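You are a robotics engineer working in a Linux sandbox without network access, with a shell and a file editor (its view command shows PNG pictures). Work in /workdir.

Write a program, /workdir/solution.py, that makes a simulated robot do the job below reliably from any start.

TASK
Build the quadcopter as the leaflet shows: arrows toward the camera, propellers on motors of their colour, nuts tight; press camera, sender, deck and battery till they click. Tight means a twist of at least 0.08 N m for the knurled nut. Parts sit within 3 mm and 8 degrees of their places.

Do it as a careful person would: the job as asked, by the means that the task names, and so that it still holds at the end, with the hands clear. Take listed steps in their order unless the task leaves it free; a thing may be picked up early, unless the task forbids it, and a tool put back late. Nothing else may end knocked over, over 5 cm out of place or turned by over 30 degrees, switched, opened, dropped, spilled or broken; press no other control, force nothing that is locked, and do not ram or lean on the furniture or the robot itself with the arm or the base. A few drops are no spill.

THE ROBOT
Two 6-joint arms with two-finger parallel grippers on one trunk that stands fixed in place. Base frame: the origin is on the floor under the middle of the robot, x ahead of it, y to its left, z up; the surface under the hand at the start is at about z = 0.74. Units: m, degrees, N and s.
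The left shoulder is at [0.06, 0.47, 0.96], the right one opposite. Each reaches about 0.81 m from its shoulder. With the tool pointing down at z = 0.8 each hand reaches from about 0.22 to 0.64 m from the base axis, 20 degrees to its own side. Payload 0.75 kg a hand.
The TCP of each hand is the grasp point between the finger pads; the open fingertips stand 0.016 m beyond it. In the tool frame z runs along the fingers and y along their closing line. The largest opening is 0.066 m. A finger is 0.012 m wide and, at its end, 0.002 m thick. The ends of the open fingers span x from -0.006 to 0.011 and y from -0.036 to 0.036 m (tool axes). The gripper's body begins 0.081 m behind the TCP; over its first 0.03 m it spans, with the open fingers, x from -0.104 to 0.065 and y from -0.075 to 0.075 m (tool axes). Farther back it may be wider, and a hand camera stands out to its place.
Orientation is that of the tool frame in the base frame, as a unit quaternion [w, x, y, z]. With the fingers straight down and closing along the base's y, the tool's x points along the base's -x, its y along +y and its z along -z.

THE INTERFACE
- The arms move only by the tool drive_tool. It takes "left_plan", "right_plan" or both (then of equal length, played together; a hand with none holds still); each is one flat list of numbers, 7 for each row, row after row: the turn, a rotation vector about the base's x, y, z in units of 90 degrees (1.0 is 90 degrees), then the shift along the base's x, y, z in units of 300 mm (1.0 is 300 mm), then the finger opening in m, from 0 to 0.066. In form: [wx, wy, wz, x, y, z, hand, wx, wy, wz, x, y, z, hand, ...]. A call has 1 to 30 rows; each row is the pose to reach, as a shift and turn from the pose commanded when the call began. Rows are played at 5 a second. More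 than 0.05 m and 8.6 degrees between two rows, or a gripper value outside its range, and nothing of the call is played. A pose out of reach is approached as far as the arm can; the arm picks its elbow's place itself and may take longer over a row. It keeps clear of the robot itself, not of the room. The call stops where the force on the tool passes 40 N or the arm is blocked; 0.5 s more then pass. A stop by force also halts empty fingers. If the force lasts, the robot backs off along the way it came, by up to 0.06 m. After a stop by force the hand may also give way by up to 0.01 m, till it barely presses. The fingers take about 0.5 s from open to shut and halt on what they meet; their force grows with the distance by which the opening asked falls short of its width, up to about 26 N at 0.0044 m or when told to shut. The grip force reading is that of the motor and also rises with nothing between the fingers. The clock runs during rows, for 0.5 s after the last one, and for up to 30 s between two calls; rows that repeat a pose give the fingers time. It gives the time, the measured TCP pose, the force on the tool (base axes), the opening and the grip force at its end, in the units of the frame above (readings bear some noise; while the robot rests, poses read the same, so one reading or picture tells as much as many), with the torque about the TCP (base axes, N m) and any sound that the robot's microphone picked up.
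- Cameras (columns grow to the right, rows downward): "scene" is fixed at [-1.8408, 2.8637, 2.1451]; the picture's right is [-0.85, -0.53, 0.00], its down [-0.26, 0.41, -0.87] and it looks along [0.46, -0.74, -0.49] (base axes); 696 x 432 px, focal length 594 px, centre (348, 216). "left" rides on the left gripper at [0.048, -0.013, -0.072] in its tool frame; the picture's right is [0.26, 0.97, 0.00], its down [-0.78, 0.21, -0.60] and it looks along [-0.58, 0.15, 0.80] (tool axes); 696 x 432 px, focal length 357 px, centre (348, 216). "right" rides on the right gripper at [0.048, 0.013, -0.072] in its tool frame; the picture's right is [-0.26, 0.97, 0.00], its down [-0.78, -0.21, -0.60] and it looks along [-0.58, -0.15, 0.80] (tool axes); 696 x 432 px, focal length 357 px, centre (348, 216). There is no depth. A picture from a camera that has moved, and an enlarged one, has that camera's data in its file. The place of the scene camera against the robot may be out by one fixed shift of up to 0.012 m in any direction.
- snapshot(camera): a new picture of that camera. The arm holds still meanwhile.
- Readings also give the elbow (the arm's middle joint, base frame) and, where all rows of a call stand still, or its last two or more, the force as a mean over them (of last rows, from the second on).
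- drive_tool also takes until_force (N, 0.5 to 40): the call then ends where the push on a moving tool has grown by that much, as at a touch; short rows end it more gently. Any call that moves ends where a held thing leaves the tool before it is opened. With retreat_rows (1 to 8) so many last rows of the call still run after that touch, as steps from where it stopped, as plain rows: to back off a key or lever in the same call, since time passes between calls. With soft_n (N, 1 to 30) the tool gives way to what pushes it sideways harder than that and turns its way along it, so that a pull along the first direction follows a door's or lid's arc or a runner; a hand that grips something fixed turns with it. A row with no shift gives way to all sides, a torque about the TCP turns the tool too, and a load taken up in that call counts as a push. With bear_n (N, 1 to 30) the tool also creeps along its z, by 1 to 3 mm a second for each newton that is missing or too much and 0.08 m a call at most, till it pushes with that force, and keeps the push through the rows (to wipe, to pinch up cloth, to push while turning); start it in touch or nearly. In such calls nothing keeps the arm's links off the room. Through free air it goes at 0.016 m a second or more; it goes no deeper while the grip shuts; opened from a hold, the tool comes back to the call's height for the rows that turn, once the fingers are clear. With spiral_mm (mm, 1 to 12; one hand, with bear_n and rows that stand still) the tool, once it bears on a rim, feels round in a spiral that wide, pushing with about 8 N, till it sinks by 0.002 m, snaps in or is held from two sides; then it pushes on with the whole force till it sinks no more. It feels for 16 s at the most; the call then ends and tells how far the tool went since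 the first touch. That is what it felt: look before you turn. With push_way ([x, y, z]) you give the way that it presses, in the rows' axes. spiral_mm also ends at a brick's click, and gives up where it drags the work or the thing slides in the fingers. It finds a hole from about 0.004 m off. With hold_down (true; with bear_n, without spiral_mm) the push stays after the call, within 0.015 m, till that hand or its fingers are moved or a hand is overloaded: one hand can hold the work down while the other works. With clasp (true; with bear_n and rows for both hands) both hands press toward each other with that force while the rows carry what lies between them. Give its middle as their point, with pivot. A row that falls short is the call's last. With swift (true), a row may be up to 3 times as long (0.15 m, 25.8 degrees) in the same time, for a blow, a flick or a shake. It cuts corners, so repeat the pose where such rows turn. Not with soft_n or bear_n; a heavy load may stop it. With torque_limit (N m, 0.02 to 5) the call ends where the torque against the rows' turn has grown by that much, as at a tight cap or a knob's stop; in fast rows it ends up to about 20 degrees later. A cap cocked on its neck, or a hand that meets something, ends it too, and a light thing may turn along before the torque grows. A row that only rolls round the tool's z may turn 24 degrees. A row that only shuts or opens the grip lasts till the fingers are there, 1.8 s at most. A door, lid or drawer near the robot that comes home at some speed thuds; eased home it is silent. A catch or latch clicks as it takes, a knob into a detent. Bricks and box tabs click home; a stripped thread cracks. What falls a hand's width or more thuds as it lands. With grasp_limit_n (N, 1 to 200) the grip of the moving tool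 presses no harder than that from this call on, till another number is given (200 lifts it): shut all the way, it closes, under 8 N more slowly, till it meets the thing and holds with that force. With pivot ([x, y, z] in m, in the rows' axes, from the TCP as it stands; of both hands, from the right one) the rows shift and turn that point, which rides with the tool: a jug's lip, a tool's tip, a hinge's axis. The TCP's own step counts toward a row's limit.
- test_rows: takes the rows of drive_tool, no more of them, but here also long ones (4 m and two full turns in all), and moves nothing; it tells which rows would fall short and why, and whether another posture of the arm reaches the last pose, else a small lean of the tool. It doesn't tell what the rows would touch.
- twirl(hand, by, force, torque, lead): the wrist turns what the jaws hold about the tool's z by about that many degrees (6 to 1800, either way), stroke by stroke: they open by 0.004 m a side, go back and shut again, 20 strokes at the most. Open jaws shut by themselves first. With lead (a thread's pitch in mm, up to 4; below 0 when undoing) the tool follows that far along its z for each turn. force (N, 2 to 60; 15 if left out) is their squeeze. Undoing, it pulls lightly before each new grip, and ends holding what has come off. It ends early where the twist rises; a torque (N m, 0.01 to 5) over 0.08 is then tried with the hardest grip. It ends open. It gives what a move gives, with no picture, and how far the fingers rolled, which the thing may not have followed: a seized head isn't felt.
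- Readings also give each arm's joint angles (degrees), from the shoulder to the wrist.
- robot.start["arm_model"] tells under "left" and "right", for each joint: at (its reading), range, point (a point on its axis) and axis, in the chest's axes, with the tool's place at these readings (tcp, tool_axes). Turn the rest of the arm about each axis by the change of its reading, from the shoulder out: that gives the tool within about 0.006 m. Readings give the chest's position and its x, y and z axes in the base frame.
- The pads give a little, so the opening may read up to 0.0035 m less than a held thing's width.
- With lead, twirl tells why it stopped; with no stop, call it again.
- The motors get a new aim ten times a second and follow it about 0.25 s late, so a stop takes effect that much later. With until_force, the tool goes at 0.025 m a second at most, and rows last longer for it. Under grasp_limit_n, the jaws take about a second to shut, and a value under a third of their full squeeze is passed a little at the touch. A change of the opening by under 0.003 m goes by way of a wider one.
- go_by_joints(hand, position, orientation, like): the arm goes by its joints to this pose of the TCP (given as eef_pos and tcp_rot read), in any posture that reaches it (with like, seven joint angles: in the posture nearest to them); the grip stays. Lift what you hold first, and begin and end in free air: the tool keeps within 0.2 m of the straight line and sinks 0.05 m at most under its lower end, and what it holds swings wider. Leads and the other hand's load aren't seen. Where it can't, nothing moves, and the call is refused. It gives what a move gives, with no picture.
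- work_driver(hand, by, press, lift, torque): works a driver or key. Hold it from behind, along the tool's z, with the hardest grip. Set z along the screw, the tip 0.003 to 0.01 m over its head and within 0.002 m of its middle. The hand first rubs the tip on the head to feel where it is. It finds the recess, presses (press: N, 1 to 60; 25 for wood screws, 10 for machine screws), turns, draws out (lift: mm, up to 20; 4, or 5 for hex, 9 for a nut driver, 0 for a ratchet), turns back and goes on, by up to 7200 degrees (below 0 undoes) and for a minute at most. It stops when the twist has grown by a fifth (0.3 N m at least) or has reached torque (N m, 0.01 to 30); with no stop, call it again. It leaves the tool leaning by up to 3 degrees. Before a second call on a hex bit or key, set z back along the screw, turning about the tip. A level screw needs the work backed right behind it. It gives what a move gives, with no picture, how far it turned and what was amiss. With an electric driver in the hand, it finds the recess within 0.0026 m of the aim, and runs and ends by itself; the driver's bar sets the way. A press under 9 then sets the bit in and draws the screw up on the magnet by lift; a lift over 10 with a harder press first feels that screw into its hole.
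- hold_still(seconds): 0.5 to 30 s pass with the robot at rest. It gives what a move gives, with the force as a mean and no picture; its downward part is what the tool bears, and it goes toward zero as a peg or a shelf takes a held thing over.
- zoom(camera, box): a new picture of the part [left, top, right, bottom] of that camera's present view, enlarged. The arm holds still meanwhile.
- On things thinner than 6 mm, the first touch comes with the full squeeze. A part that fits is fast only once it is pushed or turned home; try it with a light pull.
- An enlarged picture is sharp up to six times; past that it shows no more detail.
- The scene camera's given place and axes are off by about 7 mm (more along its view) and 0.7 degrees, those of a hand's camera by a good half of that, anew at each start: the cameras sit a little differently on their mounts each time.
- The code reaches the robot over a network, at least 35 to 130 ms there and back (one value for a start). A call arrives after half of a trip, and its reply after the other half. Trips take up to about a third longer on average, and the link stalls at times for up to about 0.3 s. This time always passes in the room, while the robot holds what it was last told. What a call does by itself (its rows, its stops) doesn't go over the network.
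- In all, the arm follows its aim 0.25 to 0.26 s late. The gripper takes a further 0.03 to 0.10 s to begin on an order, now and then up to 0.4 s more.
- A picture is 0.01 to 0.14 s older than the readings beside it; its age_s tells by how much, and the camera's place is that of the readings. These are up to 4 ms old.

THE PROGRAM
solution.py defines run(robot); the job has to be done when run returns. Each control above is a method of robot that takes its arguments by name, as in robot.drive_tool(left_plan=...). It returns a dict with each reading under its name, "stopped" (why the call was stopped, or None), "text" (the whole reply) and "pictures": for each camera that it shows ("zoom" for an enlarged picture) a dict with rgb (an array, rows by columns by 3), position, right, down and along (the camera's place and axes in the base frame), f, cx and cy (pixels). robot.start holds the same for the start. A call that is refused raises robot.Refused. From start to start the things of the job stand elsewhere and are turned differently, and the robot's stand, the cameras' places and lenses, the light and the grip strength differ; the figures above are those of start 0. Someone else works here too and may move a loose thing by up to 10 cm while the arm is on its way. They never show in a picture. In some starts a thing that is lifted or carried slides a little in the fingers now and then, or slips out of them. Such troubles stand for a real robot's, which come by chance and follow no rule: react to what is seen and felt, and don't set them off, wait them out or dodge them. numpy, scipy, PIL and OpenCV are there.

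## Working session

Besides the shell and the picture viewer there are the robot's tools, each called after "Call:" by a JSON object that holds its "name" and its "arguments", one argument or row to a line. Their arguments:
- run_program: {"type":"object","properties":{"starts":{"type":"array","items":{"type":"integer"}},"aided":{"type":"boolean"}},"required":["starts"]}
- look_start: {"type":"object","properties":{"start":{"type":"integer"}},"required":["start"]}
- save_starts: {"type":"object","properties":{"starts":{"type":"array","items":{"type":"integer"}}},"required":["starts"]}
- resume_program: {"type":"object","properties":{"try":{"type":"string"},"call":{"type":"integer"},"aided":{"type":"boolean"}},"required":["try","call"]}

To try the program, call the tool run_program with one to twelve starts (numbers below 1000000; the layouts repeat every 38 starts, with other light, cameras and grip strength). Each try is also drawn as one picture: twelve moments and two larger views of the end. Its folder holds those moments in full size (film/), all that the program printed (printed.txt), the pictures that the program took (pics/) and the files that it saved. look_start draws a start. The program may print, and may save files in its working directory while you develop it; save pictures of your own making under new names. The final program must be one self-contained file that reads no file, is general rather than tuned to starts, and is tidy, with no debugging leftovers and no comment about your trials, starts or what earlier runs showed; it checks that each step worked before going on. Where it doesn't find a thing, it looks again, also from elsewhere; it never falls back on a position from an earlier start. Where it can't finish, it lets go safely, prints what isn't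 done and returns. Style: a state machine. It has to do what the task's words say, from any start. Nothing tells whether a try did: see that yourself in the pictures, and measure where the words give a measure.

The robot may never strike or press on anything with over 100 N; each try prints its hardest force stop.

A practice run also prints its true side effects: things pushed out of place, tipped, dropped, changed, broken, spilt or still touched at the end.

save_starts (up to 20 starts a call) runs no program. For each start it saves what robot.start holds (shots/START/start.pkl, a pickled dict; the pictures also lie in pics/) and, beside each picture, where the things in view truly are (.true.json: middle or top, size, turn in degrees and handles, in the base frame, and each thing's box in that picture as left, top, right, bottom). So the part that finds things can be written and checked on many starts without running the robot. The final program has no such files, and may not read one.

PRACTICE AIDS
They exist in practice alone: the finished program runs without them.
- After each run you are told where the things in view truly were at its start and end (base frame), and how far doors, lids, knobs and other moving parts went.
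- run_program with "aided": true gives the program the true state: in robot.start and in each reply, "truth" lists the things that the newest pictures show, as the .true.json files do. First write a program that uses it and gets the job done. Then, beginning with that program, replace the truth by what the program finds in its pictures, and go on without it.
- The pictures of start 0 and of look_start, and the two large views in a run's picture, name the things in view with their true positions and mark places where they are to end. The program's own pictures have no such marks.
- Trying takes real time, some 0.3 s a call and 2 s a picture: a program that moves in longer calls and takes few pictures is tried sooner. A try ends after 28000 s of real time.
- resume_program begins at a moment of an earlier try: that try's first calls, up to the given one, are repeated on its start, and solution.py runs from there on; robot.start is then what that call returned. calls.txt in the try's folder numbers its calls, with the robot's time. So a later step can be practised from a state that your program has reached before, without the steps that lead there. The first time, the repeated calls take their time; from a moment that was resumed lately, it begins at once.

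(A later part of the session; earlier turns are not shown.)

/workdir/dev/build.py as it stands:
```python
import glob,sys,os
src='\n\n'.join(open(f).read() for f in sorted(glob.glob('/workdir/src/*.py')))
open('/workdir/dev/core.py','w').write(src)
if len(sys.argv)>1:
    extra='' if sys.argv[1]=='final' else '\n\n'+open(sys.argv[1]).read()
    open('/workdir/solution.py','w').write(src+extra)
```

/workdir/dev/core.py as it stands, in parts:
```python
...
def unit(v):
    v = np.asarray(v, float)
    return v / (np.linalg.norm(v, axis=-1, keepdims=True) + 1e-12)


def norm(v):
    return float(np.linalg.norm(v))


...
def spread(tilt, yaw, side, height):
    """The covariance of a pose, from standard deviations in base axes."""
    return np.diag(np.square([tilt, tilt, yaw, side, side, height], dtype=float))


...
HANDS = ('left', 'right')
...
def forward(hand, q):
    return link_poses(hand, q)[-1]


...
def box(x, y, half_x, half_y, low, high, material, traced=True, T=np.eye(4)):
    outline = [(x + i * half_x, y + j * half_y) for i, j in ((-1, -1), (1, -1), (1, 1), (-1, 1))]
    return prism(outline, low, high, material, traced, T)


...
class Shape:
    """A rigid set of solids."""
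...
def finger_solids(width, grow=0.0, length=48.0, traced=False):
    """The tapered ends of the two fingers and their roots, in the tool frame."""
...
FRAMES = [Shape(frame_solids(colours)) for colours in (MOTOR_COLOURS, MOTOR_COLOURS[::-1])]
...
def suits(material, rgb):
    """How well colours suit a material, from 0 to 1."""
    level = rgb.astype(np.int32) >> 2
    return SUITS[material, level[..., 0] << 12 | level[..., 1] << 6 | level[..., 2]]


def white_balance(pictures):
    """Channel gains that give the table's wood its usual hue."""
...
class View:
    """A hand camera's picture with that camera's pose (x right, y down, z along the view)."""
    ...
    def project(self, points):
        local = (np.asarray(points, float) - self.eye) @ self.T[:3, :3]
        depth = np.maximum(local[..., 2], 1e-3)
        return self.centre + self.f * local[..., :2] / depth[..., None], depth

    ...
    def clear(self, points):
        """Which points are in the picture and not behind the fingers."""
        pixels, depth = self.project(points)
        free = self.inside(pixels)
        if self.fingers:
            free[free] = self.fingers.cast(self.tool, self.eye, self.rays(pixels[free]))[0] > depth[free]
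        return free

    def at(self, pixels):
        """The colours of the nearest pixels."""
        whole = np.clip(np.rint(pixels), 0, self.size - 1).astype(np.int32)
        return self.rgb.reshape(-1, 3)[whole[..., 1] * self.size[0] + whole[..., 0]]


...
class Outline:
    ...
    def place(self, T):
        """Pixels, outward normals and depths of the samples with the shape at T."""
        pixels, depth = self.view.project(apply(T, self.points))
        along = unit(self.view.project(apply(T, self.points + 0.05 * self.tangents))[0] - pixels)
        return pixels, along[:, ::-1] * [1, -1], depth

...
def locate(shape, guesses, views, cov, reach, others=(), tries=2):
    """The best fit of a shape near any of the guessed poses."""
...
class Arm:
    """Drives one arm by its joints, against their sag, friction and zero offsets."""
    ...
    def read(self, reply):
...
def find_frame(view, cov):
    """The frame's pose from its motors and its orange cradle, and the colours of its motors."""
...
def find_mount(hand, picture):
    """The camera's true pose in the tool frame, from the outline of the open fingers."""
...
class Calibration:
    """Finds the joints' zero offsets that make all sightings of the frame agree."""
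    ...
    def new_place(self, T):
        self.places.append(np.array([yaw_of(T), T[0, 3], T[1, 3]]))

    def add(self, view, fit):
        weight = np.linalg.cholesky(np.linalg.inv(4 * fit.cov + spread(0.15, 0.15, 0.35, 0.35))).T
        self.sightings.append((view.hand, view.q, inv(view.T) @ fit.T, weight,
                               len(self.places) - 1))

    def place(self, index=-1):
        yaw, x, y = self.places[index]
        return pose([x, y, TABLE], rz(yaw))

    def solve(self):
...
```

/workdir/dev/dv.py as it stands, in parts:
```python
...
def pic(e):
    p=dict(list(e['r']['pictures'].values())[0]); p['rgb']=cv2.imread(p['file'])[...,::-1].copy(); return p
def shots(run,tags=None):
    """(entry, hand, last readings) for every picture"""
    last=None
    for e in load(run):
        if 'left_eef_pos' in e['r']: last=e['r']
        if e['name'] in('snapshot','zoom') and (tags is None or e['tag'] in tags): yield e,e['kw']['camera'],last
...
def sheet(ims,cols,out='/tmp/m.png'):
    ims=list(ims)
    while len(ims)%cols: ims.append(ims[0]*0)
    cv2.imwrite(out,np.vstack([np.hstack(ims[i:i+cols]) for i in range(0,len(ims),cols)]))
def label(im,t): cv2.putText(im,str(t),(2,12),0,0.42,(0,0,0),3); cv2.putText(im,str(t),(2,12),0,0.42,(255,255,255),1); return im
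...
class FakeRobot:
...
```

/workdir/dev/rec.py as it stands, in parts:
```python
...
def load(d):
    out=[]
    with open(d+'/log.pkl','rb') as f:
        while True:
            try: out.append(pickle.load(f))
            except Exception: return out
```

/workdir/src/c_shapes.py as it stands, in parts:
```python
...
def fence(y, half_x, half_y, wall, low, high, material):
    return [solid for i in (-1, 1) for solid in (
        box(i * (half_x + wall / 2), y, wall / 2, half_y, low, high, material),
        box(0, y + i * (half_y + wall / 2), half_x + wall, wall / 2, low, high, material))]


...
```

Call:
{"name": "run_program", "arguments": {
  "starts": [26,27,28,29,30,31,32,33,34,35,36,37],
  "aided": true
}}

```text
start 26: the program ran to its end; ended at 102 s after 78 calls; force stops 0; side effects: none; picture: runs/019_start26/film.png
truly, at the start (base frame, m): quadcopter frame middle [0.5, 0.022, 0.763], turned -2.0 degrees; red power board middle [0.36, 0.265, 0.754], turned 0.0 degrees; orange stack spacer middle [0.43, 0.265, 0.753], turned -90.0 degrees; blue flight board middle [0.5, 0.265, 0.754], turned -90.0 degrees; purple standoff middle [0.413, 0.381, 0.758], turned 42.0 degrees; purple standoff middle [0.302, 0.09, 0.754], turned 81.0 degrees; purple standoff middle [0.464, 0.306, 0.758], turned -176.0 degrees; blue propeller middle [0.377, -0.306, 0.756], turned -84.0 degrees; green propeller middle [0.509, -0.305, 0.756], turned -95.0 degrees; blue propeller middle [0.575, -0.305, 0.756], turned -86.0 degrees; green propeller middle [0.443, -0.306, 0.756], turned -97.0 degrees; white flight camera middle [0.403, 0.323, 0.754], turned 100.0 degrees; silver video sender middle [0.577, 0.153, 0.762], turned 82.0 degrees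; top deck middle [0.51, 0.41, 0.757], turned -90.0 degrees; yellow flight battery middle [0.569, 0.312, 0.759], turned 12.0 degrees; knurled nut middle [0.612, -0.234, 0.75], turned -135.0 degrees
truly, at the end (base frame, m): quadcopter frame middle [0.5, 0.022, 0.763], turned -2.0 degrees; red power board middle [0.36, 0.265, 0.754], turned 0.0 degrees; blue flight board middle [0.5, 0.265, 0.754], turned -90.0 degrees; purple standoff middle [0.302, 0.09, 0.754], turned 81.0 degrees; blue propeller middle [0.377, -0.306, 0.756], turned -84.0 degrees; green propeller middle [0.509, -0.305, 0.756], turned -95.0 degrees; blue propeller middle [0.575, -0.305, 0.756], turned -86.0 degrees; silver video sender middle [0.577, 0.153, 0.762], turned 82.0 degrees; top deck middle [0.51, 0.41, 0.757], turned -90.0 degrees; yellow flight battery middle [0.569, 0.312, 0.759], turned 12.0 degrees; knurled nut middle [0.612, -0.234, 0.75], turned -135.0 degrees; knurled nut middle [0.348, -0.035, 0.746], turned -99.0 degrees; knurled nut middle [0.365, 0.075, 0.746], turned 130.0 degrees

start 27: the program ran to its end; ended at 95 s after 78 calls; force stops 0; side effects: none; picture: runs/019_start27/film.png
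truly, at the start (base frame, m): quadcopter frame middle [0.467, -0.176, 0.763], turned -167.0 degrees; red power board middle [0.36, 0.065, 0.754], turned 0.0 degrees; orange stack spacer middle [0.43, 0.065, 0.753], turned -90.0 degrees; blue flight board middle [0.5, 0.065, 0.754], turned -90.0 degrees; purple standoff middle [0.524, -0.034, 0.754], turned -146.0 degrees; purple standoff middle [0.362, -0.024, 0.754], turned 165.0 degrees; purple standoff middle [0.355, 0.254, 0.758], turned -146.0 degrees; blue propeller middle [0.348, -0.49, 0.756], turned -83.0 degrees; green propeller middle [0.48, -0.487, 0.756], turned -94.0 degrees; blue propeller middle [0.546, -0.486, 0.756], turned -85.0 degrees; green propeller middle [0.414, -0.489, 0.756], turned -96.0 degrees; white flight camera middle [0.273, 0.165, 0.75], turned 137.0 degrees; silver video sender middle [0.479, -0.036, 0.747], turned -2.0 degrees; top deck middle [0.377, 0.132, 0.75], turned 103.0 degrees; yellow flight battery middle [0.52, 0.135, 0.759], turned -90.0 degrees; knurled nut middle [0.629, -0.31, 0.746], turned -137.0 degrees
truly, at the end (base frame, m): quadcopter frame middle [0.467, -0.176, 0.763], turned -167.0 degrees; red power board middle [0.36, 0.065, 0.754], turned 0.0 degrees; orange stack spacer middle [0.43, 0.065, 0.753], turned -90.0 degrees; blue flight board middle [0.5, 0.065, 0.754], turned -90.0 degrees; purple standoff middle [0.524, -0.034, 0.754], turned -146.0 degrees; blue propeller middle [0.348, -0.49, 0.756], turned -83.0 degrees; green propeller middle [0.48, -0.487, 0.756], turned -94.0 degrees; blue propeller middle [0.546, -0.486, 0.756], turned -85.0 degrees; green propeller middle [0.414, -0.489, 0.756], turned -96.0 degrees; silver video sender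 middle [0.479, -0.036, 0.747], turned -2.0 degrees; top deck middle [0.377, 0.132, 0.75], turned 103.0 degrees; yellow flight battery middle [0.52, 0.135, 0.759], turned -90.0 degrees; knurled nut middle [0.606, -0.034, 0.746], turned -76.0 degrees

start 28: the program ran to its end; ended at 101 s after 78 calls; force stops 0; side effects: none; picture: runs/019_start28/film.png
truly, at the start (base frame, m): quadcopter frame middle [0.489, -0.041, 0.763], turned -92.0 degrees; red power board middle [0.36, 0.215, 0.754], turned 0.0 degrees; orange stack spacer middle [0.43, 0.215, 0.753], turned -90.0 degrees; blue flight board middle [0.5, 0.215, 0.754], turned -90.0 degrees; purple standoff middle [0.318, 0.299, 0.758], turned 99.0 degrees; purple standoff middle [0.37, 0.44, 0.745], turned 180.0 degrees; purple standoff middle [0.347, 0.082, 0.754], turned -134.0 degrees; purple standoff middle [0.613, 0.18, 0.754], turned 98.0 degrees; blue propeller middle [0.358, -0.339, 0.756], turned -84.0 degrees; green propeller middle [0.49, -0.339, 0.756], turned -95.0 degrees; blue propeller middle [0.556, -0.339, 0.756], turned -86.0 degrees; white flight camera middle [0.423, 0.366, 0.754], turned 89.0 degrees; silver video sender middle [0.274, 0.346, 0.762], turned 86.0 degrees; top deck middle [0.51, 0.36, 0.757], turned -90.0 degrees; yellow flight battery middle [0.412, 0.29, 0.759], turned 87.0 degrees; knurled nut middle [0.59, -0.298, 0.75], turned 11.0 degrees
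truly, at the end (base frame, m): quadcopter frame middle [0.489, -0.041, 0.763], turned -92.0 degrees; red power board middle [0.36, 0.215, 0.754], turned 0.0 degrees; purple standoff middle [0.347, 0.082, 0.754], turned -134.0 degrees; blue propeller middle [0.358, -0.339, 0.756], turned -84.0 degrees; green propeller middle [0.49, -0.339, 0.756], turned -95.0 degrees; blue propeller middle [0.556, -0.339, 0.756], turned -86.0 degrees; green propeller middle [0.424, -0.339, 0.756], turned -97.0 degrees; top deck middle [0.51, 0.36, 0.757], turned -90.0 degrees; knurled nut middle [0.59, -0.298, 0.75], turned 11.0 degrees; knurled nut middle [0.371, -0.237, 0.75], turned 72.0 degrees; knurled nut middle [0.617, -0.124, 0.746], turned 60.0 degrees; knurled nut middle [0.27, -0.36, 0.746], turned 39.0 degrees

start 29: the program ran to its end; ended at 105 s after 78 calls; force stops 0; side effects: none; picture: runs/019_start29/film.png
truly, at the start (base frame, m): quadcopter frame middle [0.464, 0.019, 0.763], turned 99.0 degrees; red power board middle [0.367, 0.219, 0.754], turned -2.0 degrees; orange stack spacer middle [0.437, 0.216, 0.753], turned -92.0 degrees; blue flight board middle [0.507, 0.213, 0.754], turned -92.0 degrees; purple standoff middle [0.432, 0.424, 0.754], turned -119.0 degrees; purple standoff middle [0.389, 0.449, 0.754], turned -59.0 degrees; blue propeller middle [0.362, -0.286, 0.756], turned -85.0 degrees; green propeller middle [0.494, -0.288, 0.756], turned -96.0 degrees; blue propeller middle [0.56, -0.288, 0.756], turned -87.0 degrees; green propeller middle [0.428, -0.287, 0.756], turned -98.0 degrees; silver video sender middle [0.381, 0.402, 0.766], turned 54.0 degrees; top deck middle [0.523, 0.358, 0.757], turned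 -92.0 degrees; yellow flight battery middle [0.618, -0.012, 0.755], turned 0.0 degrees; knurled nut middle [0.525, -0.163, 0.75], turned -87.0 degrees; knurled nut middle [0.646, -0.356, 0.746], turned 99.0 degrees; grey propeller tray middle [0.461, -0.262, 0.749], turned -91.0 degrees
truly, at the end (base frame, m): quadcopter frame middle [0.464, 0.019, 0.763], turned 99.0 degrees; red power board middle [0.367, 0.219, 0.754], turned -2.0 degrees; orange stack spacer middle [0.437, 0.216, 0.753], turned -92.0 degrees; blue flight board middle [0.507, 0.213, 0.754], turned -92.0 degrees; purple standoff middle [0.278, -0.064, 0.754], turned -29.0 degrees; blue propeller middle [0.362, -0.286, 0.756], turned -85.0 degrees; green propeller middle [0.494, -0.288, 0.756], turned -96.0 degrees; blue propeller middle [0.56, -0.288, 0.756], turned -87.0 degrees; green propeller middle [0.428, -0.287, 0.756], turned -98.0 degrees; white flight camera middle [0.303, -0.001, 0.75], turned -145.0 degrees; silver video sender middle [0.381, 0.402, 0.766], turned 54.0 degrees; top deck middle [0.523, 0.358, 0.757], turned -92.0 degrees; yellow flight battery middle [0.618, -0.012, 0.755], turned 0.0 degrees; knurled nut middle [0.525, -0.163, 0.75], turned -87.0 degrees; knurled nut middle [0.292, -0.223, 0.746], turned 50.0 degrees; knurled nut middle [0.646, -0.356, 0.746], turned 99.0 degrees

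start 30: the program ran to its end; ended at 97 s after 78 calls; force stops 0; side effects: none; picture: runs/019_start30/film.png
truly, at the start (base frame, m): quadcopter frame middle [0.508, 0.051, 0.763], turned 80.0 degrees; red power board middle [0.36, 0.265, 0.754], turned 0.0 degrees; orange stack spacer middle [0.43, 0.265, 0.753], turned -90.0 degrees; blue flight board middle [0.5, 0.265, 0.754], turned -90.0 degrees; purple standoff middle [0.332, 0.182, 0.754], turned 90.0 degrees; purple standoff middle [0.337, 0.054, 0.754], turned -138.0 degrees; blue propeller middle [0.385, -0.298, 0.756], turned -84.0 degrees; green propeller middle [0.517, -0.298, 0.756], turned -95.0 degrees; blue propeller middle [0.583, -0.298, 0.756], turned -86.0 degrees; green propeller middle [0.451, -0.298, 0.756], turned -97.0 degrees; white flight camera middle [0.432, 0.347, 0.754], turned -25.0 degrees; silver video sender middle [0.441, 0.485, 0.762], turned 37.0 degrees; top deck middle [0.51, 0.41, 0.757], turned -90.0 degrees; yellow flight battery middle [0.573, 0.3, 0.759], turned 162.0 degrees; knurled nut middle [0.356, -0.009, 0.746], turned 151.0 degrees; knurled nut middle [0.28, -0.305, 0.746], turned -90.0 degrees
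truly, at the end (base frame, m): quadcopter frame middle [0.508, 0.051, 0.763], turned 80.0 degrees; red power board middle [0.36, 0.265, 0.754], turned 0.0 degrees; orange stack spacer middle [0.43, 0.265, 0.753], turned -90.0 degrees; blue flight board middle [0.5, 0.265, 0.754], turned -90.0 degrees; purple standoff middle [0.332, 0.182, 0.754], turned 90.0 degrees; blue propeller middle [0.385, -0.298, 0.756], turned -84.0 degrees; green propeller middle [0.517, -0.298, 0.756], turned -95.0 degrees; blue propeller middle [0.583, -0.298, 0.756], turned -86.0 degrees; green propeller middle [0.451, -0.298, 0.756], turned -97.0 degrees; silver video sender middle [0.441, 0.485, 0.762], turned 37.0 degrees; top deck middle [0.51, 0.41, 0.757], turned -90.0 degrees; yellow flight battery middle [0.573, 0.3, 0.759], turned 162.0 degrees; knurled nut middle [0.457, -0.386, 0.75], turned -67.0 degrees; knurled nut middle [0.28, -0.305, 0.746], turned -90.0 degrees; knurled nut middle [0.296, -0.22, 0.746], turned -136.0 degrees

start 31: the program ran to its end; ended at 96 s after 78 calls; force stops 0; side effects: none; picture: runs/019_start31/film.png
truly, at the start (base frame, m): quadcopter frame middle [0.4, -0.055, 0.763], turned 40.0 degrees; red power board middle [0.36, 0.165, 0.754], turned 0.0 degrees; orange stack spacer middle [0.43, 0.165, 0.753], turned -90.0 degrees; blue flight board middle [0.5, 0.165, 0.754], turned -90.0 degrees; purple standoff middle [0.484, 0.248, 0.758], turned 163.0 degrees; purple standoff middle [0.613, 0.114, 0.754], turned -89.0 degrees; purple standoff middle [0.533, 0.222, 0.758], turned 4.0 degrees; purple standoff middle [0.572, 0.091, 0.754], turned 174.0 degrees; blue propeller middle [0.357, -0.377, 0.756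], turned -82.0 degrees; green propeller middle [0.489, -0.372, 0.756], turned -93.0 degrees; blue propeller middle [0.555, -0.37, 0.756], turned -84.0 degrees; green propeller middle [0.423, -0.374, 0.756], turned -95.0 degrees; white flight camera middle [0.567, 0.381, 0.75], turned -174.0 degrees; silver video sender middle [0.402, 0.408, 0.747], turned 10.0 degrees; top deck middle [0.528, 0.33, 0.756], turned 92.0 degrees; yellow flight battery middle [0.475, 0.433, 0.755], turned -147.0 degrees
truly, at the end (base frame, m): quadcopter frame middle [0.4, -0.055, 0.763], turned 40.0 degrees; red power board middle [0.36, 0.165, 0.754], turned 0.0 degrees; orange stack spacer middle [0.43, 0.165, 0.753], turned -90.0 degrees; blue flight board middle [0.5, 0.165, 0.754], turned -90.0 degrees; blue propeller middle [0.357, -0.377, 0.756], turned -82.0 degrees; green propeller middle [0.489, -0.372, 0.756], turned -93.0 degrees; blue propeller middle [0.555, -0.37, 0.756], turned -84.0 degrees; green propeller middle [0.423, -0.374, 0.756], turned -95.0 degrees; top deck middle [0.528, 0.33, 0.756], turned 92.0 degrees; yellow flight battery middle [0.475, 0.433, 0.755], turned -147.0 degrees; knurled nut middle [0.591, -0.036, 0.746], turned -46.0 degrees; knurled nut middle [0.625, -0.079, 0.746], turned -170.0 degrees

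start 32: the program ran to its end; ended at 95 s after 78 calls; force stops 0; side effects: none; picture: runs/019_start32/film.png
truly, at the start (base frame, m): quadcopter frame middle [0.558, 0.036, 0.763], turned -87.0 degrees; red power board middle [0.397, 0.289, 0.754], turned -8.0 degrees; orange stack spacer middle [0.467, 0.28, 0.753], turned -98.0 degrees; blue flight board middle [0.536, 0.271, 0.754], turned -98.0 degrees; purple standoff middle [0.448, 0.425, 0.758], turned 133.0 degrees; purple standoff middle [0.418, 0.527, 0.754], turned -14.0 degrees; purple standoff middle [0.61, 0.223, 0.758], turned 110.0 degrees; blue propeller middle [0.406, -0.28, 0.756], turned -84.0 degrees; green propeller middle [0.538, -0.28, 0.756], turned -95.0 degrees; blue propeller middle [0.604, -0.28, 0.756], turned -86.0 degrees; green propeller middle [0.472, -0.28, 0.756], turned -97.0 degrees; white flight camera middle [0.627, 0.272, 0.754], turned 176.0 degrees; silver video sender middle [0.355, 0.096, 0.762], turned -123.0 degrees; top deck middle [0.565, 0.413, 0.757], turned -98.0 degrees; yellow flight battery middle [0.565, 0.338, 0.759], turned -98.0 degrees; knurled nut middle [0.334, -0.079, 0.746], turned -19.0 degrees
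truly, at the end (base frame, m): quadcopter frame middle [0.558, 0.036, 0.763], turned -87.0 degrees; red power board middle [0.397, 0.289, 0.754], turned -8.0 degrees; orange stack spacer middle [0.467, 0.28, 0.753], turned -98.0 degrees; blue flight board middle [0.536, 0.271, 0.754], turned -98.0 degrees; purple standoff middle [0.61, 0.223, 0.758], turned 110.0 degrees; blue propeller middle [0.604, -0.28, 0.756], turned -86.0 degrees; green propeller middle [0.472, -0.28, 0.756], turned -97.0 degrees; white flight camera middle [0.627, 0.272, 0.754], turned 176.0 degrees; silver video sender middle [0.355, 0.096, 0.762], turned -123.0 degrees; top deck middle [0.565, 0.413, 0.757], turned -98.0 degrees; yellow flight battery middle [0.565, 0.338, 0.759], turned -98.0 degrees; knurled nut middle [0.676, -0.195, 0.746], turned -132.0 degrees

start 33: the program ran to its end; ended at 102 s after 78 calls; force stops 0; side effects: none; picture: runs/019_start33/film.png
truly, at the start (base frame, m): quadcopter frame middle [0.497, -0.04, 0.763], turned -100.0 degrees; red power board middle [0.36, 0.165, 0.754], turned 0.0 degrees; orange stack spacer middle [0.43, 0.165, 0.753], turned -90.0 degrees; blue flight board middle [0.5, 0.165, 0.754], turned -90.0 degrees; purple standoff middle [0.545, 0.244, 0.758], turned -112.0 degrees; purple standoff middle [0.433, 0.354, 0.758], turned 16.0 degrees; purple standoff middle [0.294, 0.122, 0.754], turned 75.0 degrees; purple standoff middle [0.291, 0.177, 0.754], turned 108.0 degrees; blue propeller middle [0.373, -0.413, 0.756], turned -74.0 degrees; green propeller middle [0.503, -0.39, 0.756], turned -85.0 degrees; blue propeller middle [0.568, -0.379, 0.756], turned -76.0 degrees; green propeller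 middle [0.438, -0.402, 0.756], turned -87.0 degrees; silver video sender middle [0.452, 0.411, 0.762], turned -73.0 degrees; top deck middle [0.51, 0.31, 0.757], turned -90.0 degrees; yellow flight battery middle [0.466, 0.246, 0.759], turned -71.0 degrees; knurled nut middle [0.487, -0.186, 0.746], turned 85.0 degrees
truly, at the end (base frame, m): quadcopter frame middle [0.497, -0.04, 0.763], turned -100.0 degrees; blue propeller middle [0.373, -0.413, 0.756], turned -74.0 degrees; green propeller middle [0.503, -0.39, 0.756], turned -85.0 degrees; blue propeller middle [0.568, -0.379, 0.756], turned -76.0 degrees; green propeller middle [0.438, -0.402, 0.756], turned -87.0 degrees; white flight camera middle [0.318, 0.005, 0.75], turned 138.0 degrees; top deck middle [0.51, 0.31, 0.757], turned -90.0 degrees; yellow flight battery middle [0.466, 0.246, 0.759], turned -71.0 degrees; knurled nut middle [0.33, -0.182, 0.746], turned 31.0 degrees; knurled nut middle [0.487, -0.186, 0.746], turned 85.0 degrees

start 34: the program ran to its end; ended at 91 s after 78 calls; force stops 0; side effects: none; picture: runs/019_start34/film.png
truly, at the start (base frame, m): quadcopter frame middle [0.532, -0.083, 0.763], turned 172.0 degrees; red power board middle [0.417, 0.179, 0.754], turned -3.0 degrees; orange stack spacer middle [0.486, 0.175, 0.753], turned -93.0 degrees; blue flight board middle [0.556, 0.171, 0.754], turned -93.0 degrees; purple standoff middle [0.422, 0.065, 0.754], turned 40.0 degrees; purple standoff middle [0.64, 0.16, 0.758], turned -70.0 degrees; purple standoff middle [0.317, -0.018, 0.754], turned -21.0 degrees; blue propeller middle [0.419, -0.389, 0.756], turned -83.0 degrees; green propeller middle [0.55, -0.387, 0.756],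 turned -94.0 degrees; blue propeller middle [0.616, -0.385, 0.756], turned -85.0 degrees; green propeller middle [0.484, -0.388, 0.756], turned -96.0 degrees; white flight camera middle [0.37, 0.029, 0.75], turned -164.0 degrees; silver video sender middle [0.372, 0.082, 0.762], turned 174.0 degrees; top deck middle [0.573, 0.305, 0.757], turned -55.0 degrees; yellow flight battery middle [0.394, 0.421, 0.755], turned 25.0 degrees; knurled nut middle [0.309, -0.138, 0.746], turned 74.0 degrees
truly, at the end (base frame, m): quadcopter frame middle [0.532, -0.083, 0.763], turned 172.0 degrees; red power board middle [0.417, 0.179, 0.754], turned -3.0 degrees; orange stack spacer middle [0.486, 0.175, 0.753], turned -93.0 degrees; blue flight board middle [0.556, 0.171, 0.754], turned -93.0 degrees; purple standoff middle [0.317, -0.018, 0.754], turned -21.0 degrees; blue propeller middle [0.419, -0.389, 0.756], turned -83.0 degrees; green propeller middle [0.55, -0.387, 0.756], turned -94.0 degrees; blue propeller middle [0.616, -0.385, 0.756], turned -85.0 degrees; green propeller middle [0.484, -0.388, 0.756], turned -96.0 degrees; white flight camera middle [0.37, 0.029, 0.75], turned -164.0 degrees; top deck middle [0.573, 0.305, 0.757], turned -55.0 degrees; yellow flight battery middle [0.394, 0.421, 0.755], turned 25.0 degrees; knurled nut middle [0.39, -0.022, 0.746], turned 10.0 degrees

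start 35: the program ran to its end; ended at 89 s after 78 calls; force stops 0; side effects: none; picture: runs/019_start35/film.png
truly, at the start (base frame, m): quadcopter frame middle [0.53, -0.111, 0.763], turned -79.0 degrees; red power board middle [0.41, 0.115, 0.754], turned 0.0 degrees; orange stack spacer middle [0.48, 0.115, 0.753], turned -90.0 degrees; blue flight board middle [0.55, 0.115, 0.754], turned -90.0 degrees; purple standoff middle [0.477, 0.153, 0.758], turned -96.0 degrees; purple standoff middle [0.348, 0.075, 0.754], turned 47.0 degrees; purple standoff middle [0.357, 0.027, 0.754], turned 28.0 degrees; blue propeller middle [0.395, -0.443, 0.756], turned -77.0 degrees; blue propeller middle [0.592, -0.419, 0.756], turned -79.0 degrees; green propeller middle [0.46, -0.435, 0.756], turned -90.0 degrees; white flight camera middle [0.331, 0.178, 0.75], turned 85.0 degrees; silver video sender middle [0.364, -0.034, 0.762], turned -16.0 degrees; top deck middle [0.56, 0.26, 0.757], turned -90.0 degrees; yellow flight battery middle [0.548, 0.173, 0.759], turned -83.0 degrees; knurled nut middle [0.621, -0.326, 0.75], turned -12.0 degrees; knurled nut middle [0.352, -0.133, 0.746], turned -165.0 degrees
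truly, at the end (base frame, m): quadcopter frame middle [0.53, -0.111, 0.763], turned -79.0 degrees; blue propeller middle [0.395, -0.443, 0.756], turned -77.0 degrees; green propeller middle [0.526, -0.427, 0.756], turned -88.0 degrees; blue propeller middle [0.592, -0.419, 0.756], turned -79.0 degrees; green propeller middle [0.46, -0.435, 0.756], turned -90.0 degrees; silver video sender middle [0.364, -0.034, 0.762], turned -16.0 degrees; top deck middle [0.56, 0.26, 0.757], turned -90.0 degrees; yellow flight battery middle [0.548, 0.173, 0.759], turned -83.0 degrees; knurled nut middle [0.621, -0.326, 0.75], turned -12.0 degrees; knurled nut middle [0.679, -0.464, 0.746], turned -9.0 degrees

start 36: the program ran to its end; ended at 100 s after 78 calls; force stops 0; side effects: none; picture: runs/019_start36/film.png
truly, at the start (base frame, m): quadcopter frame middle [0.474, -0.043, 0.763], turned -91.0 degrees; red power board middle [0.365, 0.163, 0.754], turned 0.0 degrees; orange stack spacer middle [0.435, 0.163, 0.753], turned -90.0 degrees; blue flight board middle [0.505, 0.162, 0.754], turned -90.0 degrees; purple standoff middle [0.446, 0.386, 0.754], turned 59.0 degrees; purple standoff middle [0.561, 0.113, 0.758], turned -143.0 degrees; blue propeller middle [0.352, -0.37, 0.756], turned -84.0 degrees; green propeller middle [0.484, -0.369, 0.756], turned -95.0 degrees; blue propeller middle [0.55, -0.369, 0.756], turned -86.0 degrees; green propeller middle [0.418, -0.369, 0.756], turned -97.0 degrees; white flight camera middle [0.357, 0.433, 0.75], turned -173.0 degrees; silver video sender middle [0.345, 0.334, 0.766], turned -65.0 degrees; top deck middle [0.479, 0.292, 0.756], turned -145.0 degrees; yellow flight battery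 middle [0.557, 0.176, 0.759], turned -3.0 degrees; knurled nut middle [0.323, -0.184, 0.746], turned -90.0 degrees; knurled nut middle [0.626, -0.32, 0.746], turned 15.0 degrees
truly, at the end (base frame, m): quadcopter frame middle [0.474, -0.043, 0.763], turned -91.0 degrees; red power board middle [0.365, 0.163, 0.754], turned 0.0 degrees; orange stack spacer middle [0.435, 0.163, 0.753], turned -90.0 degrees; blue flight board middle [0.505, 0.162, 0.754], turned -90.0 degrees; purple standoff middle [0.303, 0.037, 0.754], turned -132.0 degrees; purple standoff middle [0.446, 0.386, 0.754], turned 59.0 degrees; blue propeller middle [0.352, -0.37, 0.756], turned -84.0 degrees; green propeller middle [0.484, -0.369, 0.756], turned -95.0 degrees; blue propeller middle [0.55, -0.369, 0.756], turned -86.0 degrees; green propeller middle [0.418, -0.369, 0.756], turned -97.0 degrees; white flight camera middle [0.357, 0.433, 0.75], turned -173.0 degrees; silver video sender middle [0.345, 0.334, 0.766], turned -65.0 degrees; top deck middle [0.479, 0.292, 0.756], turned -145.0 degrees; yellow flight battery middle [0.557, 0.176, 0.759], turned -3.0 degrees; knurled nut middle [0.323, -0.184, 0.746], turned -90.0 degrees; knurled nut middle [0.545, -0.229, 0.75], turned 23.0 degrees

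start 37: the program ran to its end; ended at 98 s after 78 calls; force stops 0; side effects: none; picture: runs/019_start37/film.png
truly, at the start (base frame, m): quadcopter frame middle [0.442, -0.066, 0.763], turned -45.0 degrees; red power board middle [0.36, 0.165, 0.754], turned 0.0 degrees; orange stack spacer middle [0.43, 0.165, 0.753], turned -90.0 degrees; blue flight board middle [0.5, 0.165, 0.754], turned -90.0 degrees; purple standoff middle [0.423, 0.286, 0.758], turned -5.0 degrees; purple standoff middle [0.57, 0.099, 0.754], turned -39.0 degrees; purple standoff middle [0.461, 0.262, 0.758], turned 139.0 degrees; blue propeller middle [0.351, -0.393, 0.756], turned -85.0 degrees; green propeller middle [0.483, -0.395, 0.756], turned -96.0 degrees; blue propeller middle [0.549, -0.396, 0.756], turned -87.0 degrees; green propeller middle [0.417, -0.394, 0.756], turned -98.0 degrees; silver video sender middle [0.462, 0.431, 0.762], turned 64.0 degrees; top deck middle [0.51, 0.31, 0.757], turned -90.0 degrees; yellow flight battery middle [0.52, 0.235, 0.759], turned -90.0 degrees; knurled nut middle [0.612, -0.204, 0.746], turned -95.0 degrees; knurled nut middle [0.42, -0.486, 0.75], turned 66.0 degrees
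truly, at the end (base frame, m): quadcopter frame middle [0.442, -0.066, 0.763], turned -45.0 degrees; blue propeller middle [0.351, -0.393, 0.756], turned -85.0 degrees; green propeller middle [0.483, -0.395, 0.756], turned -96.0 degrees; blue propeller middle [0.549, -0.396, 0.756], turned -87.0 degrees; green propeller middle [0.417, -0.394, 0.756], turned -98.0 degrees; yellow flight battery middle [0.52, 0.235, 0.759], turned -90.0 degrees; knurled nut middle [0.42, -0.486, 0.75], turned 66.0 degrees; knurled nut middle [0.341, -0.275, 0.75], turned -158.0 degrees; knurled nut middle [0.38, -0.259, 0.75], turned 135.0 degrees
```

```bash
cd /workdir; cat > dev/lay.py <<'E'
from dv import *
def rundir(n): return [d for d in glob.glob(f'/workdir/runs/01[6-9]_start{n}')][0]
def truths(L):
    out=[]
    for e in L:
        for t in e['r'].get('truth',[]):
            if 'centre' in t and not any(o['name']==t['name'] and norm(np.subtract(o['centre'],t['centre']))<.004 for o in out): out.append(t)
    return out
def cache(n):
    run=rundir(n); R=FakeRobot(run); arms={h:Arm(R,h) for h in HANDS}; C=Calibration(arms); S=list(shots(run)); info=[]
    for h,a in arms.items():
        a.mount=find_mount(h,R.start['pictures'][h])[1]; a.gain=white_balance([R.start['pictures'][h]['rgb']])
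    for e,h,r in S:
        a=arms[h]; a.read(r); v=View(pic(e),a.gain,a.mount,a.tool,Shape(finger_solids(66,.8))); v.hand,v.q=h,a.q
        f,sw=find_frame(v,spread(3,10,50,10))
        if f.quality<.3 and e['tag']=='calib': f=locate(FRAMES[0],[C.place()],[v],spread(2,3,10,5),15)
        if f.quality>.3:
            if not C.places: C.new_place(f.T)
            C.add(v,f); C.solve()
        info.append((list(e['r']['pictures'].values())[0],h,a.q,e['tag'],f.quality))
    d=dict(views=info,arms={h:(a.offsets,a.mount,a.gain) for h,a in arms.items()},F=C.place(),truth=truths(load(run)),misses=np.array(C.misses))
    pickle.dump(d,open(f'/workdir/cache/{n}.pkl','wb')); return d
def layout(n,views=True):
    d=pickle.load(open(f'/workdir/cache/{n}.pkl','rb')); V=[]; fing=Shape(finger_solids(66,.8))
    for p,h,q,tag,_ in d['views'] if views else []:
        o,m,g=d['arms'][h]; v=View(dict(p,rgb=cv2.imread(p['file'])[...,::-1]),g,m,forward(h,q+o),fing); v.hand,v.q,v.tag=h,q,tag; V.append(v)
    d['V']=V; return d
if __name__=='__main__':
    for n in map(int,sys.argv[1:]):
        d=cache(n); print(n,len(d['truth']),len(d['misses']),np.std(d['misses'],0),flush=True)
E
mkdir -p cache; cd dev; (python lay.py $(seq 0 18) > /tmp/a.txt & python lay.py $(seq 19 37) > /tmp/b.txt; wait); cat /tmp/a.txt /tmp/b.txt | awk '{printf "%s %s %s|%s %s  ", $1,$2,$3,$(NF-1),$NF}'; python - <<'E'
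from lay import *
A={}
for n in range(38):
    for t in layout(n,False)['truth']:
        if any(k in t['name'] for k in('leaflet','tub','duster','shirt','tray')) or t['name'].split()[-1] not in 'frame board spacer standoff propeller camera sender deck battery nut': A.setdefault(t['name'],[]).append([*t['centre'],*t.get('size',[0,0,0]),t.get('yaw',0)/1e3,t.get('tilt',0)/1e3,*t.get('foot_top_z',[0,0])])
print()
for k,v in A.items(): v=np.array(v)*1e3; print(k,len(v),'\n',v.min(0),'\n',v.max(0))
E
```

```text
0 26 18|0.6 ]  1 25 17|0.33 0.41]  2 25 17|0.51 0.71]  3 25 15|0.33 0.51]  4 24 15|0.38 0.53]  5 26 19|0.59 0.63]  6 25 18|0.43 0.55]  7 26 19|0.55 0.53]  8 25 17|0.42 0.47]  9 25 16|1.92 2.03]  10 26 19|0.49 0.46]  11 26 18|0.26 0.39]  12 25 18|0.71 0.62]  13 25 17|0.97 0.82]  14 26 17|0.6 ]  15 26 16|0.98 0.55]  16 23 17|0.42 0.53]  17 25 18|0.5 0.35]  18 25 17|0.59 0.56]  19 26 17|0.27 0.47]  20 26 18|0.47 0.47]  21 24 16|0.38 0.57]  22 25 18|0.64 0.68]  23 25 15|0.5 ]  24 26 16|0.37 0.61]  25 16 19|0.81 0.57]  26 24 19|0.4 ]  27 25 17|0.37 0.59]  28 23 16|0.37 0.55]  29 25 19|0.36 0.53]  30 23 18|0.5 0.66]  31 25 18|0.95 0.48]  32 23 18|0.61 0.71]  33 25 17|0.7 ]  34 25 18|0.47 0.65]  35 25 17|0.57 0.56]  36 19 17|0.84 0.72]  37 25 18|0.41 0.41]  
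grey electronics tray 36 
 [405. 135. 747. 260. 300.  14. -98.   0. 740. 754.] 
 [515. 348. 747. 260. 300.  14. -88.   0. 740. 754.]
teal junior t-shirt 30 
 [616. 399. 778.   0.   0.   0.   0.   0.   0.   0.] 
 [716. 600. 778.   0.   0.   0.   0.   0.   0.   0.]
white laundry tub 28 
 [610. 410. 775. 250. 200.  70.   0.   0. 740. 810.] 
 [710. 610. 775. 250. 200.  70.   0.   0. 740. 810.]
grey propeller tray 36 
 [ 426. -463.  749.  260.  300.   19.  -93.    0.  740.  759.] 
 [ 521. -255.  749.  260.  300.   19.  -80.    0.  740.  759.]
quadcopter leaflet 35 
 [ 712. -211.  873.  420.  193.  265.  -97.    0.  740. 1005.] 
 [ 813.  127.  873.  420.  193.  265.  -81.    0.  740. 1005.]
yellow duster 14 
 [ 591. -694.  757.    0.    0.    0.    0.    0.    0.    0.] 
 [ 691. -544.  757.    0.    0.    0.    0.    0.    0.    0.]
```

```bash
cd /workdir/dev; python - <<'E'
from lay import *
d=layout(9,False); print(d['misses'][np.abs(d['misses']).max(1)>1.5], [round(v[4],2) for v in d['views'] if v[4]>0])
ims=[]
for n in (27,21,16,31):
    d=layout(n); X,Y=np.meshgrid(np.arange(820,200,-1.8),np.arange(660,-660,-1.8),indexing='ij'); P=np.stack([X,Y,X*0+744.],-1).reshape(-1,3); best=np.zeros(len(P)); im=np.zeros((len(P),3),np.uint8)
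    for v in d['V']:
        w=v.clear(P)*-unit(P-v.eye)[:,2]; m=w>best; best[m]=w[m]; im[m]=v.at(v.project(P[m])[0])
    ims.append(label(im.reshape(*X.shape,3)[...,::-1].copy(),n))
sheet(ims,2)
E
```

```text
[[ 0.09 -0.7   0.09  0.41 -0.17 -1.63]
 [ 1.71 -1.58 -0.07  6.53  7.86  7.75]] [np.float64(0.57), np.float64(0.55), np.float64(0.47), np.float64(0.49), np.float64(0.6), np.float64(0.59), np.float64(0.6), np.float64(0.57), np.float64(0.61), np.float64(0.57), np.float64(0.53), np.float64(0.5), np.float64(0.5), np.float64(0.47), np.float64(0.51), np.float64(0.5)]
```

View /tmp/m.png

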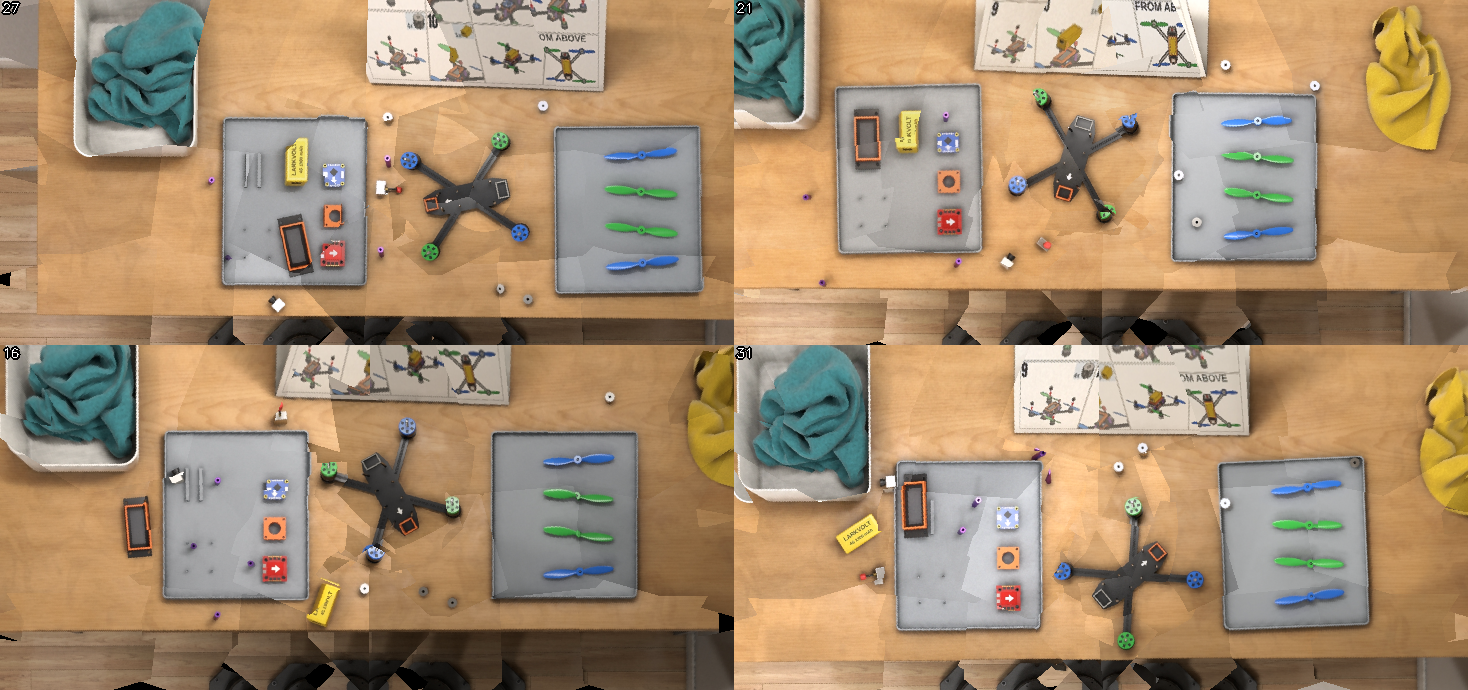

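```bash
cd /workdir
cat >> src/c_shapes.py <<'E'
RIM = Shape(fence(0, 126.5, 146.5, 3.5, 0, 14, GREY) + [box(0, 0, 127, 147, 0, 4, GREY, False)])
E
python dev/build.py; cd dev; cat > /tmp/t1.py <<'E'
from lay import *
CELL=4.
def ground(V,z):
    X,Y=np.meshgrid(np.arange(180,820,CELL),np.arange(-760,760,CELL),indexing='ij'); P=np.stack([X,Y,X*0+z],-1).reshape(-1,3); n=np.zeros(len(P)); w=n.copy(); g=n.copy()
    for v in V:
        m=v.clear(P)&(unit(v.eye-P)[:,2]>.5); c=v.at(v.project(P[m])[0]); n[m]+=1; w[m]+=suits(WOOD,c); g[m]+=suits(GREY,c)
    return [a.reshape(X.shape) for a in(n,w,g)]
if __name__=='__main__':
  ims=[]
  for n in (27,7,16,31,4,35):
    d=layout(n); t=time.time(); N,w,g=ground(d['V'],740.); print(time.time()-t)
    im=np.stack([g/N.clip(1)*255,w/N.clip(1)*255,w.clip(0,1)*255],-1).astype(np.uint8)[::-1,::-1]
    ims.append(label(cv2.resize(im,None,fx=2,fy=2,interpolation=0),n))
  sheet(ims,2)
E
PYTHONPATH=. python /tmp/t1.py
```

```text
Traceback (most recent call last):
  File "/tmp/t1.py", line 1, in <module>
    from lay import *
  File "/workdir/dev/lay.py", line 1, in <module>
    from dv import *
  File "/workdir/dev/dv.py", line 5, in <module>
    from core import *
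  File "/workdir/dev/core.py", line 8, in <module>
    import cv2
ModuleNotFoundError: No module named 'cv2'
```

View /tmp/m.png

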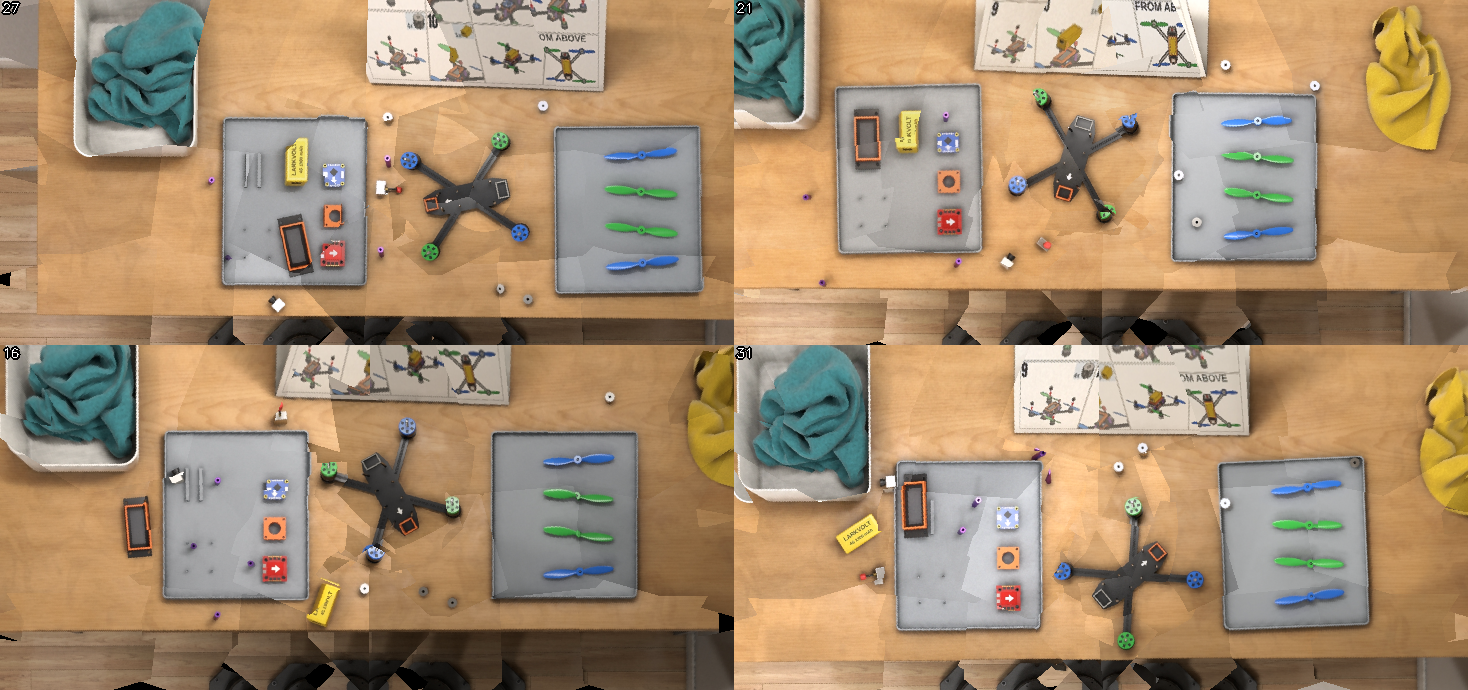

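```bash
cd /workdir/dev; sed -i 's/fx=2,fy=2,interpolation=0/fx=1.3,fy=1.3/; s/sheet(ims,2)/sheet(ims,3)/' /tmp/t1.py; python - < /tmp/t1.py
```

```text
0.6070623397827148
0.5518925189971924
0.5437829494476318
0.5061163902282715
0.5440053939819336
0.5406479835510254
```

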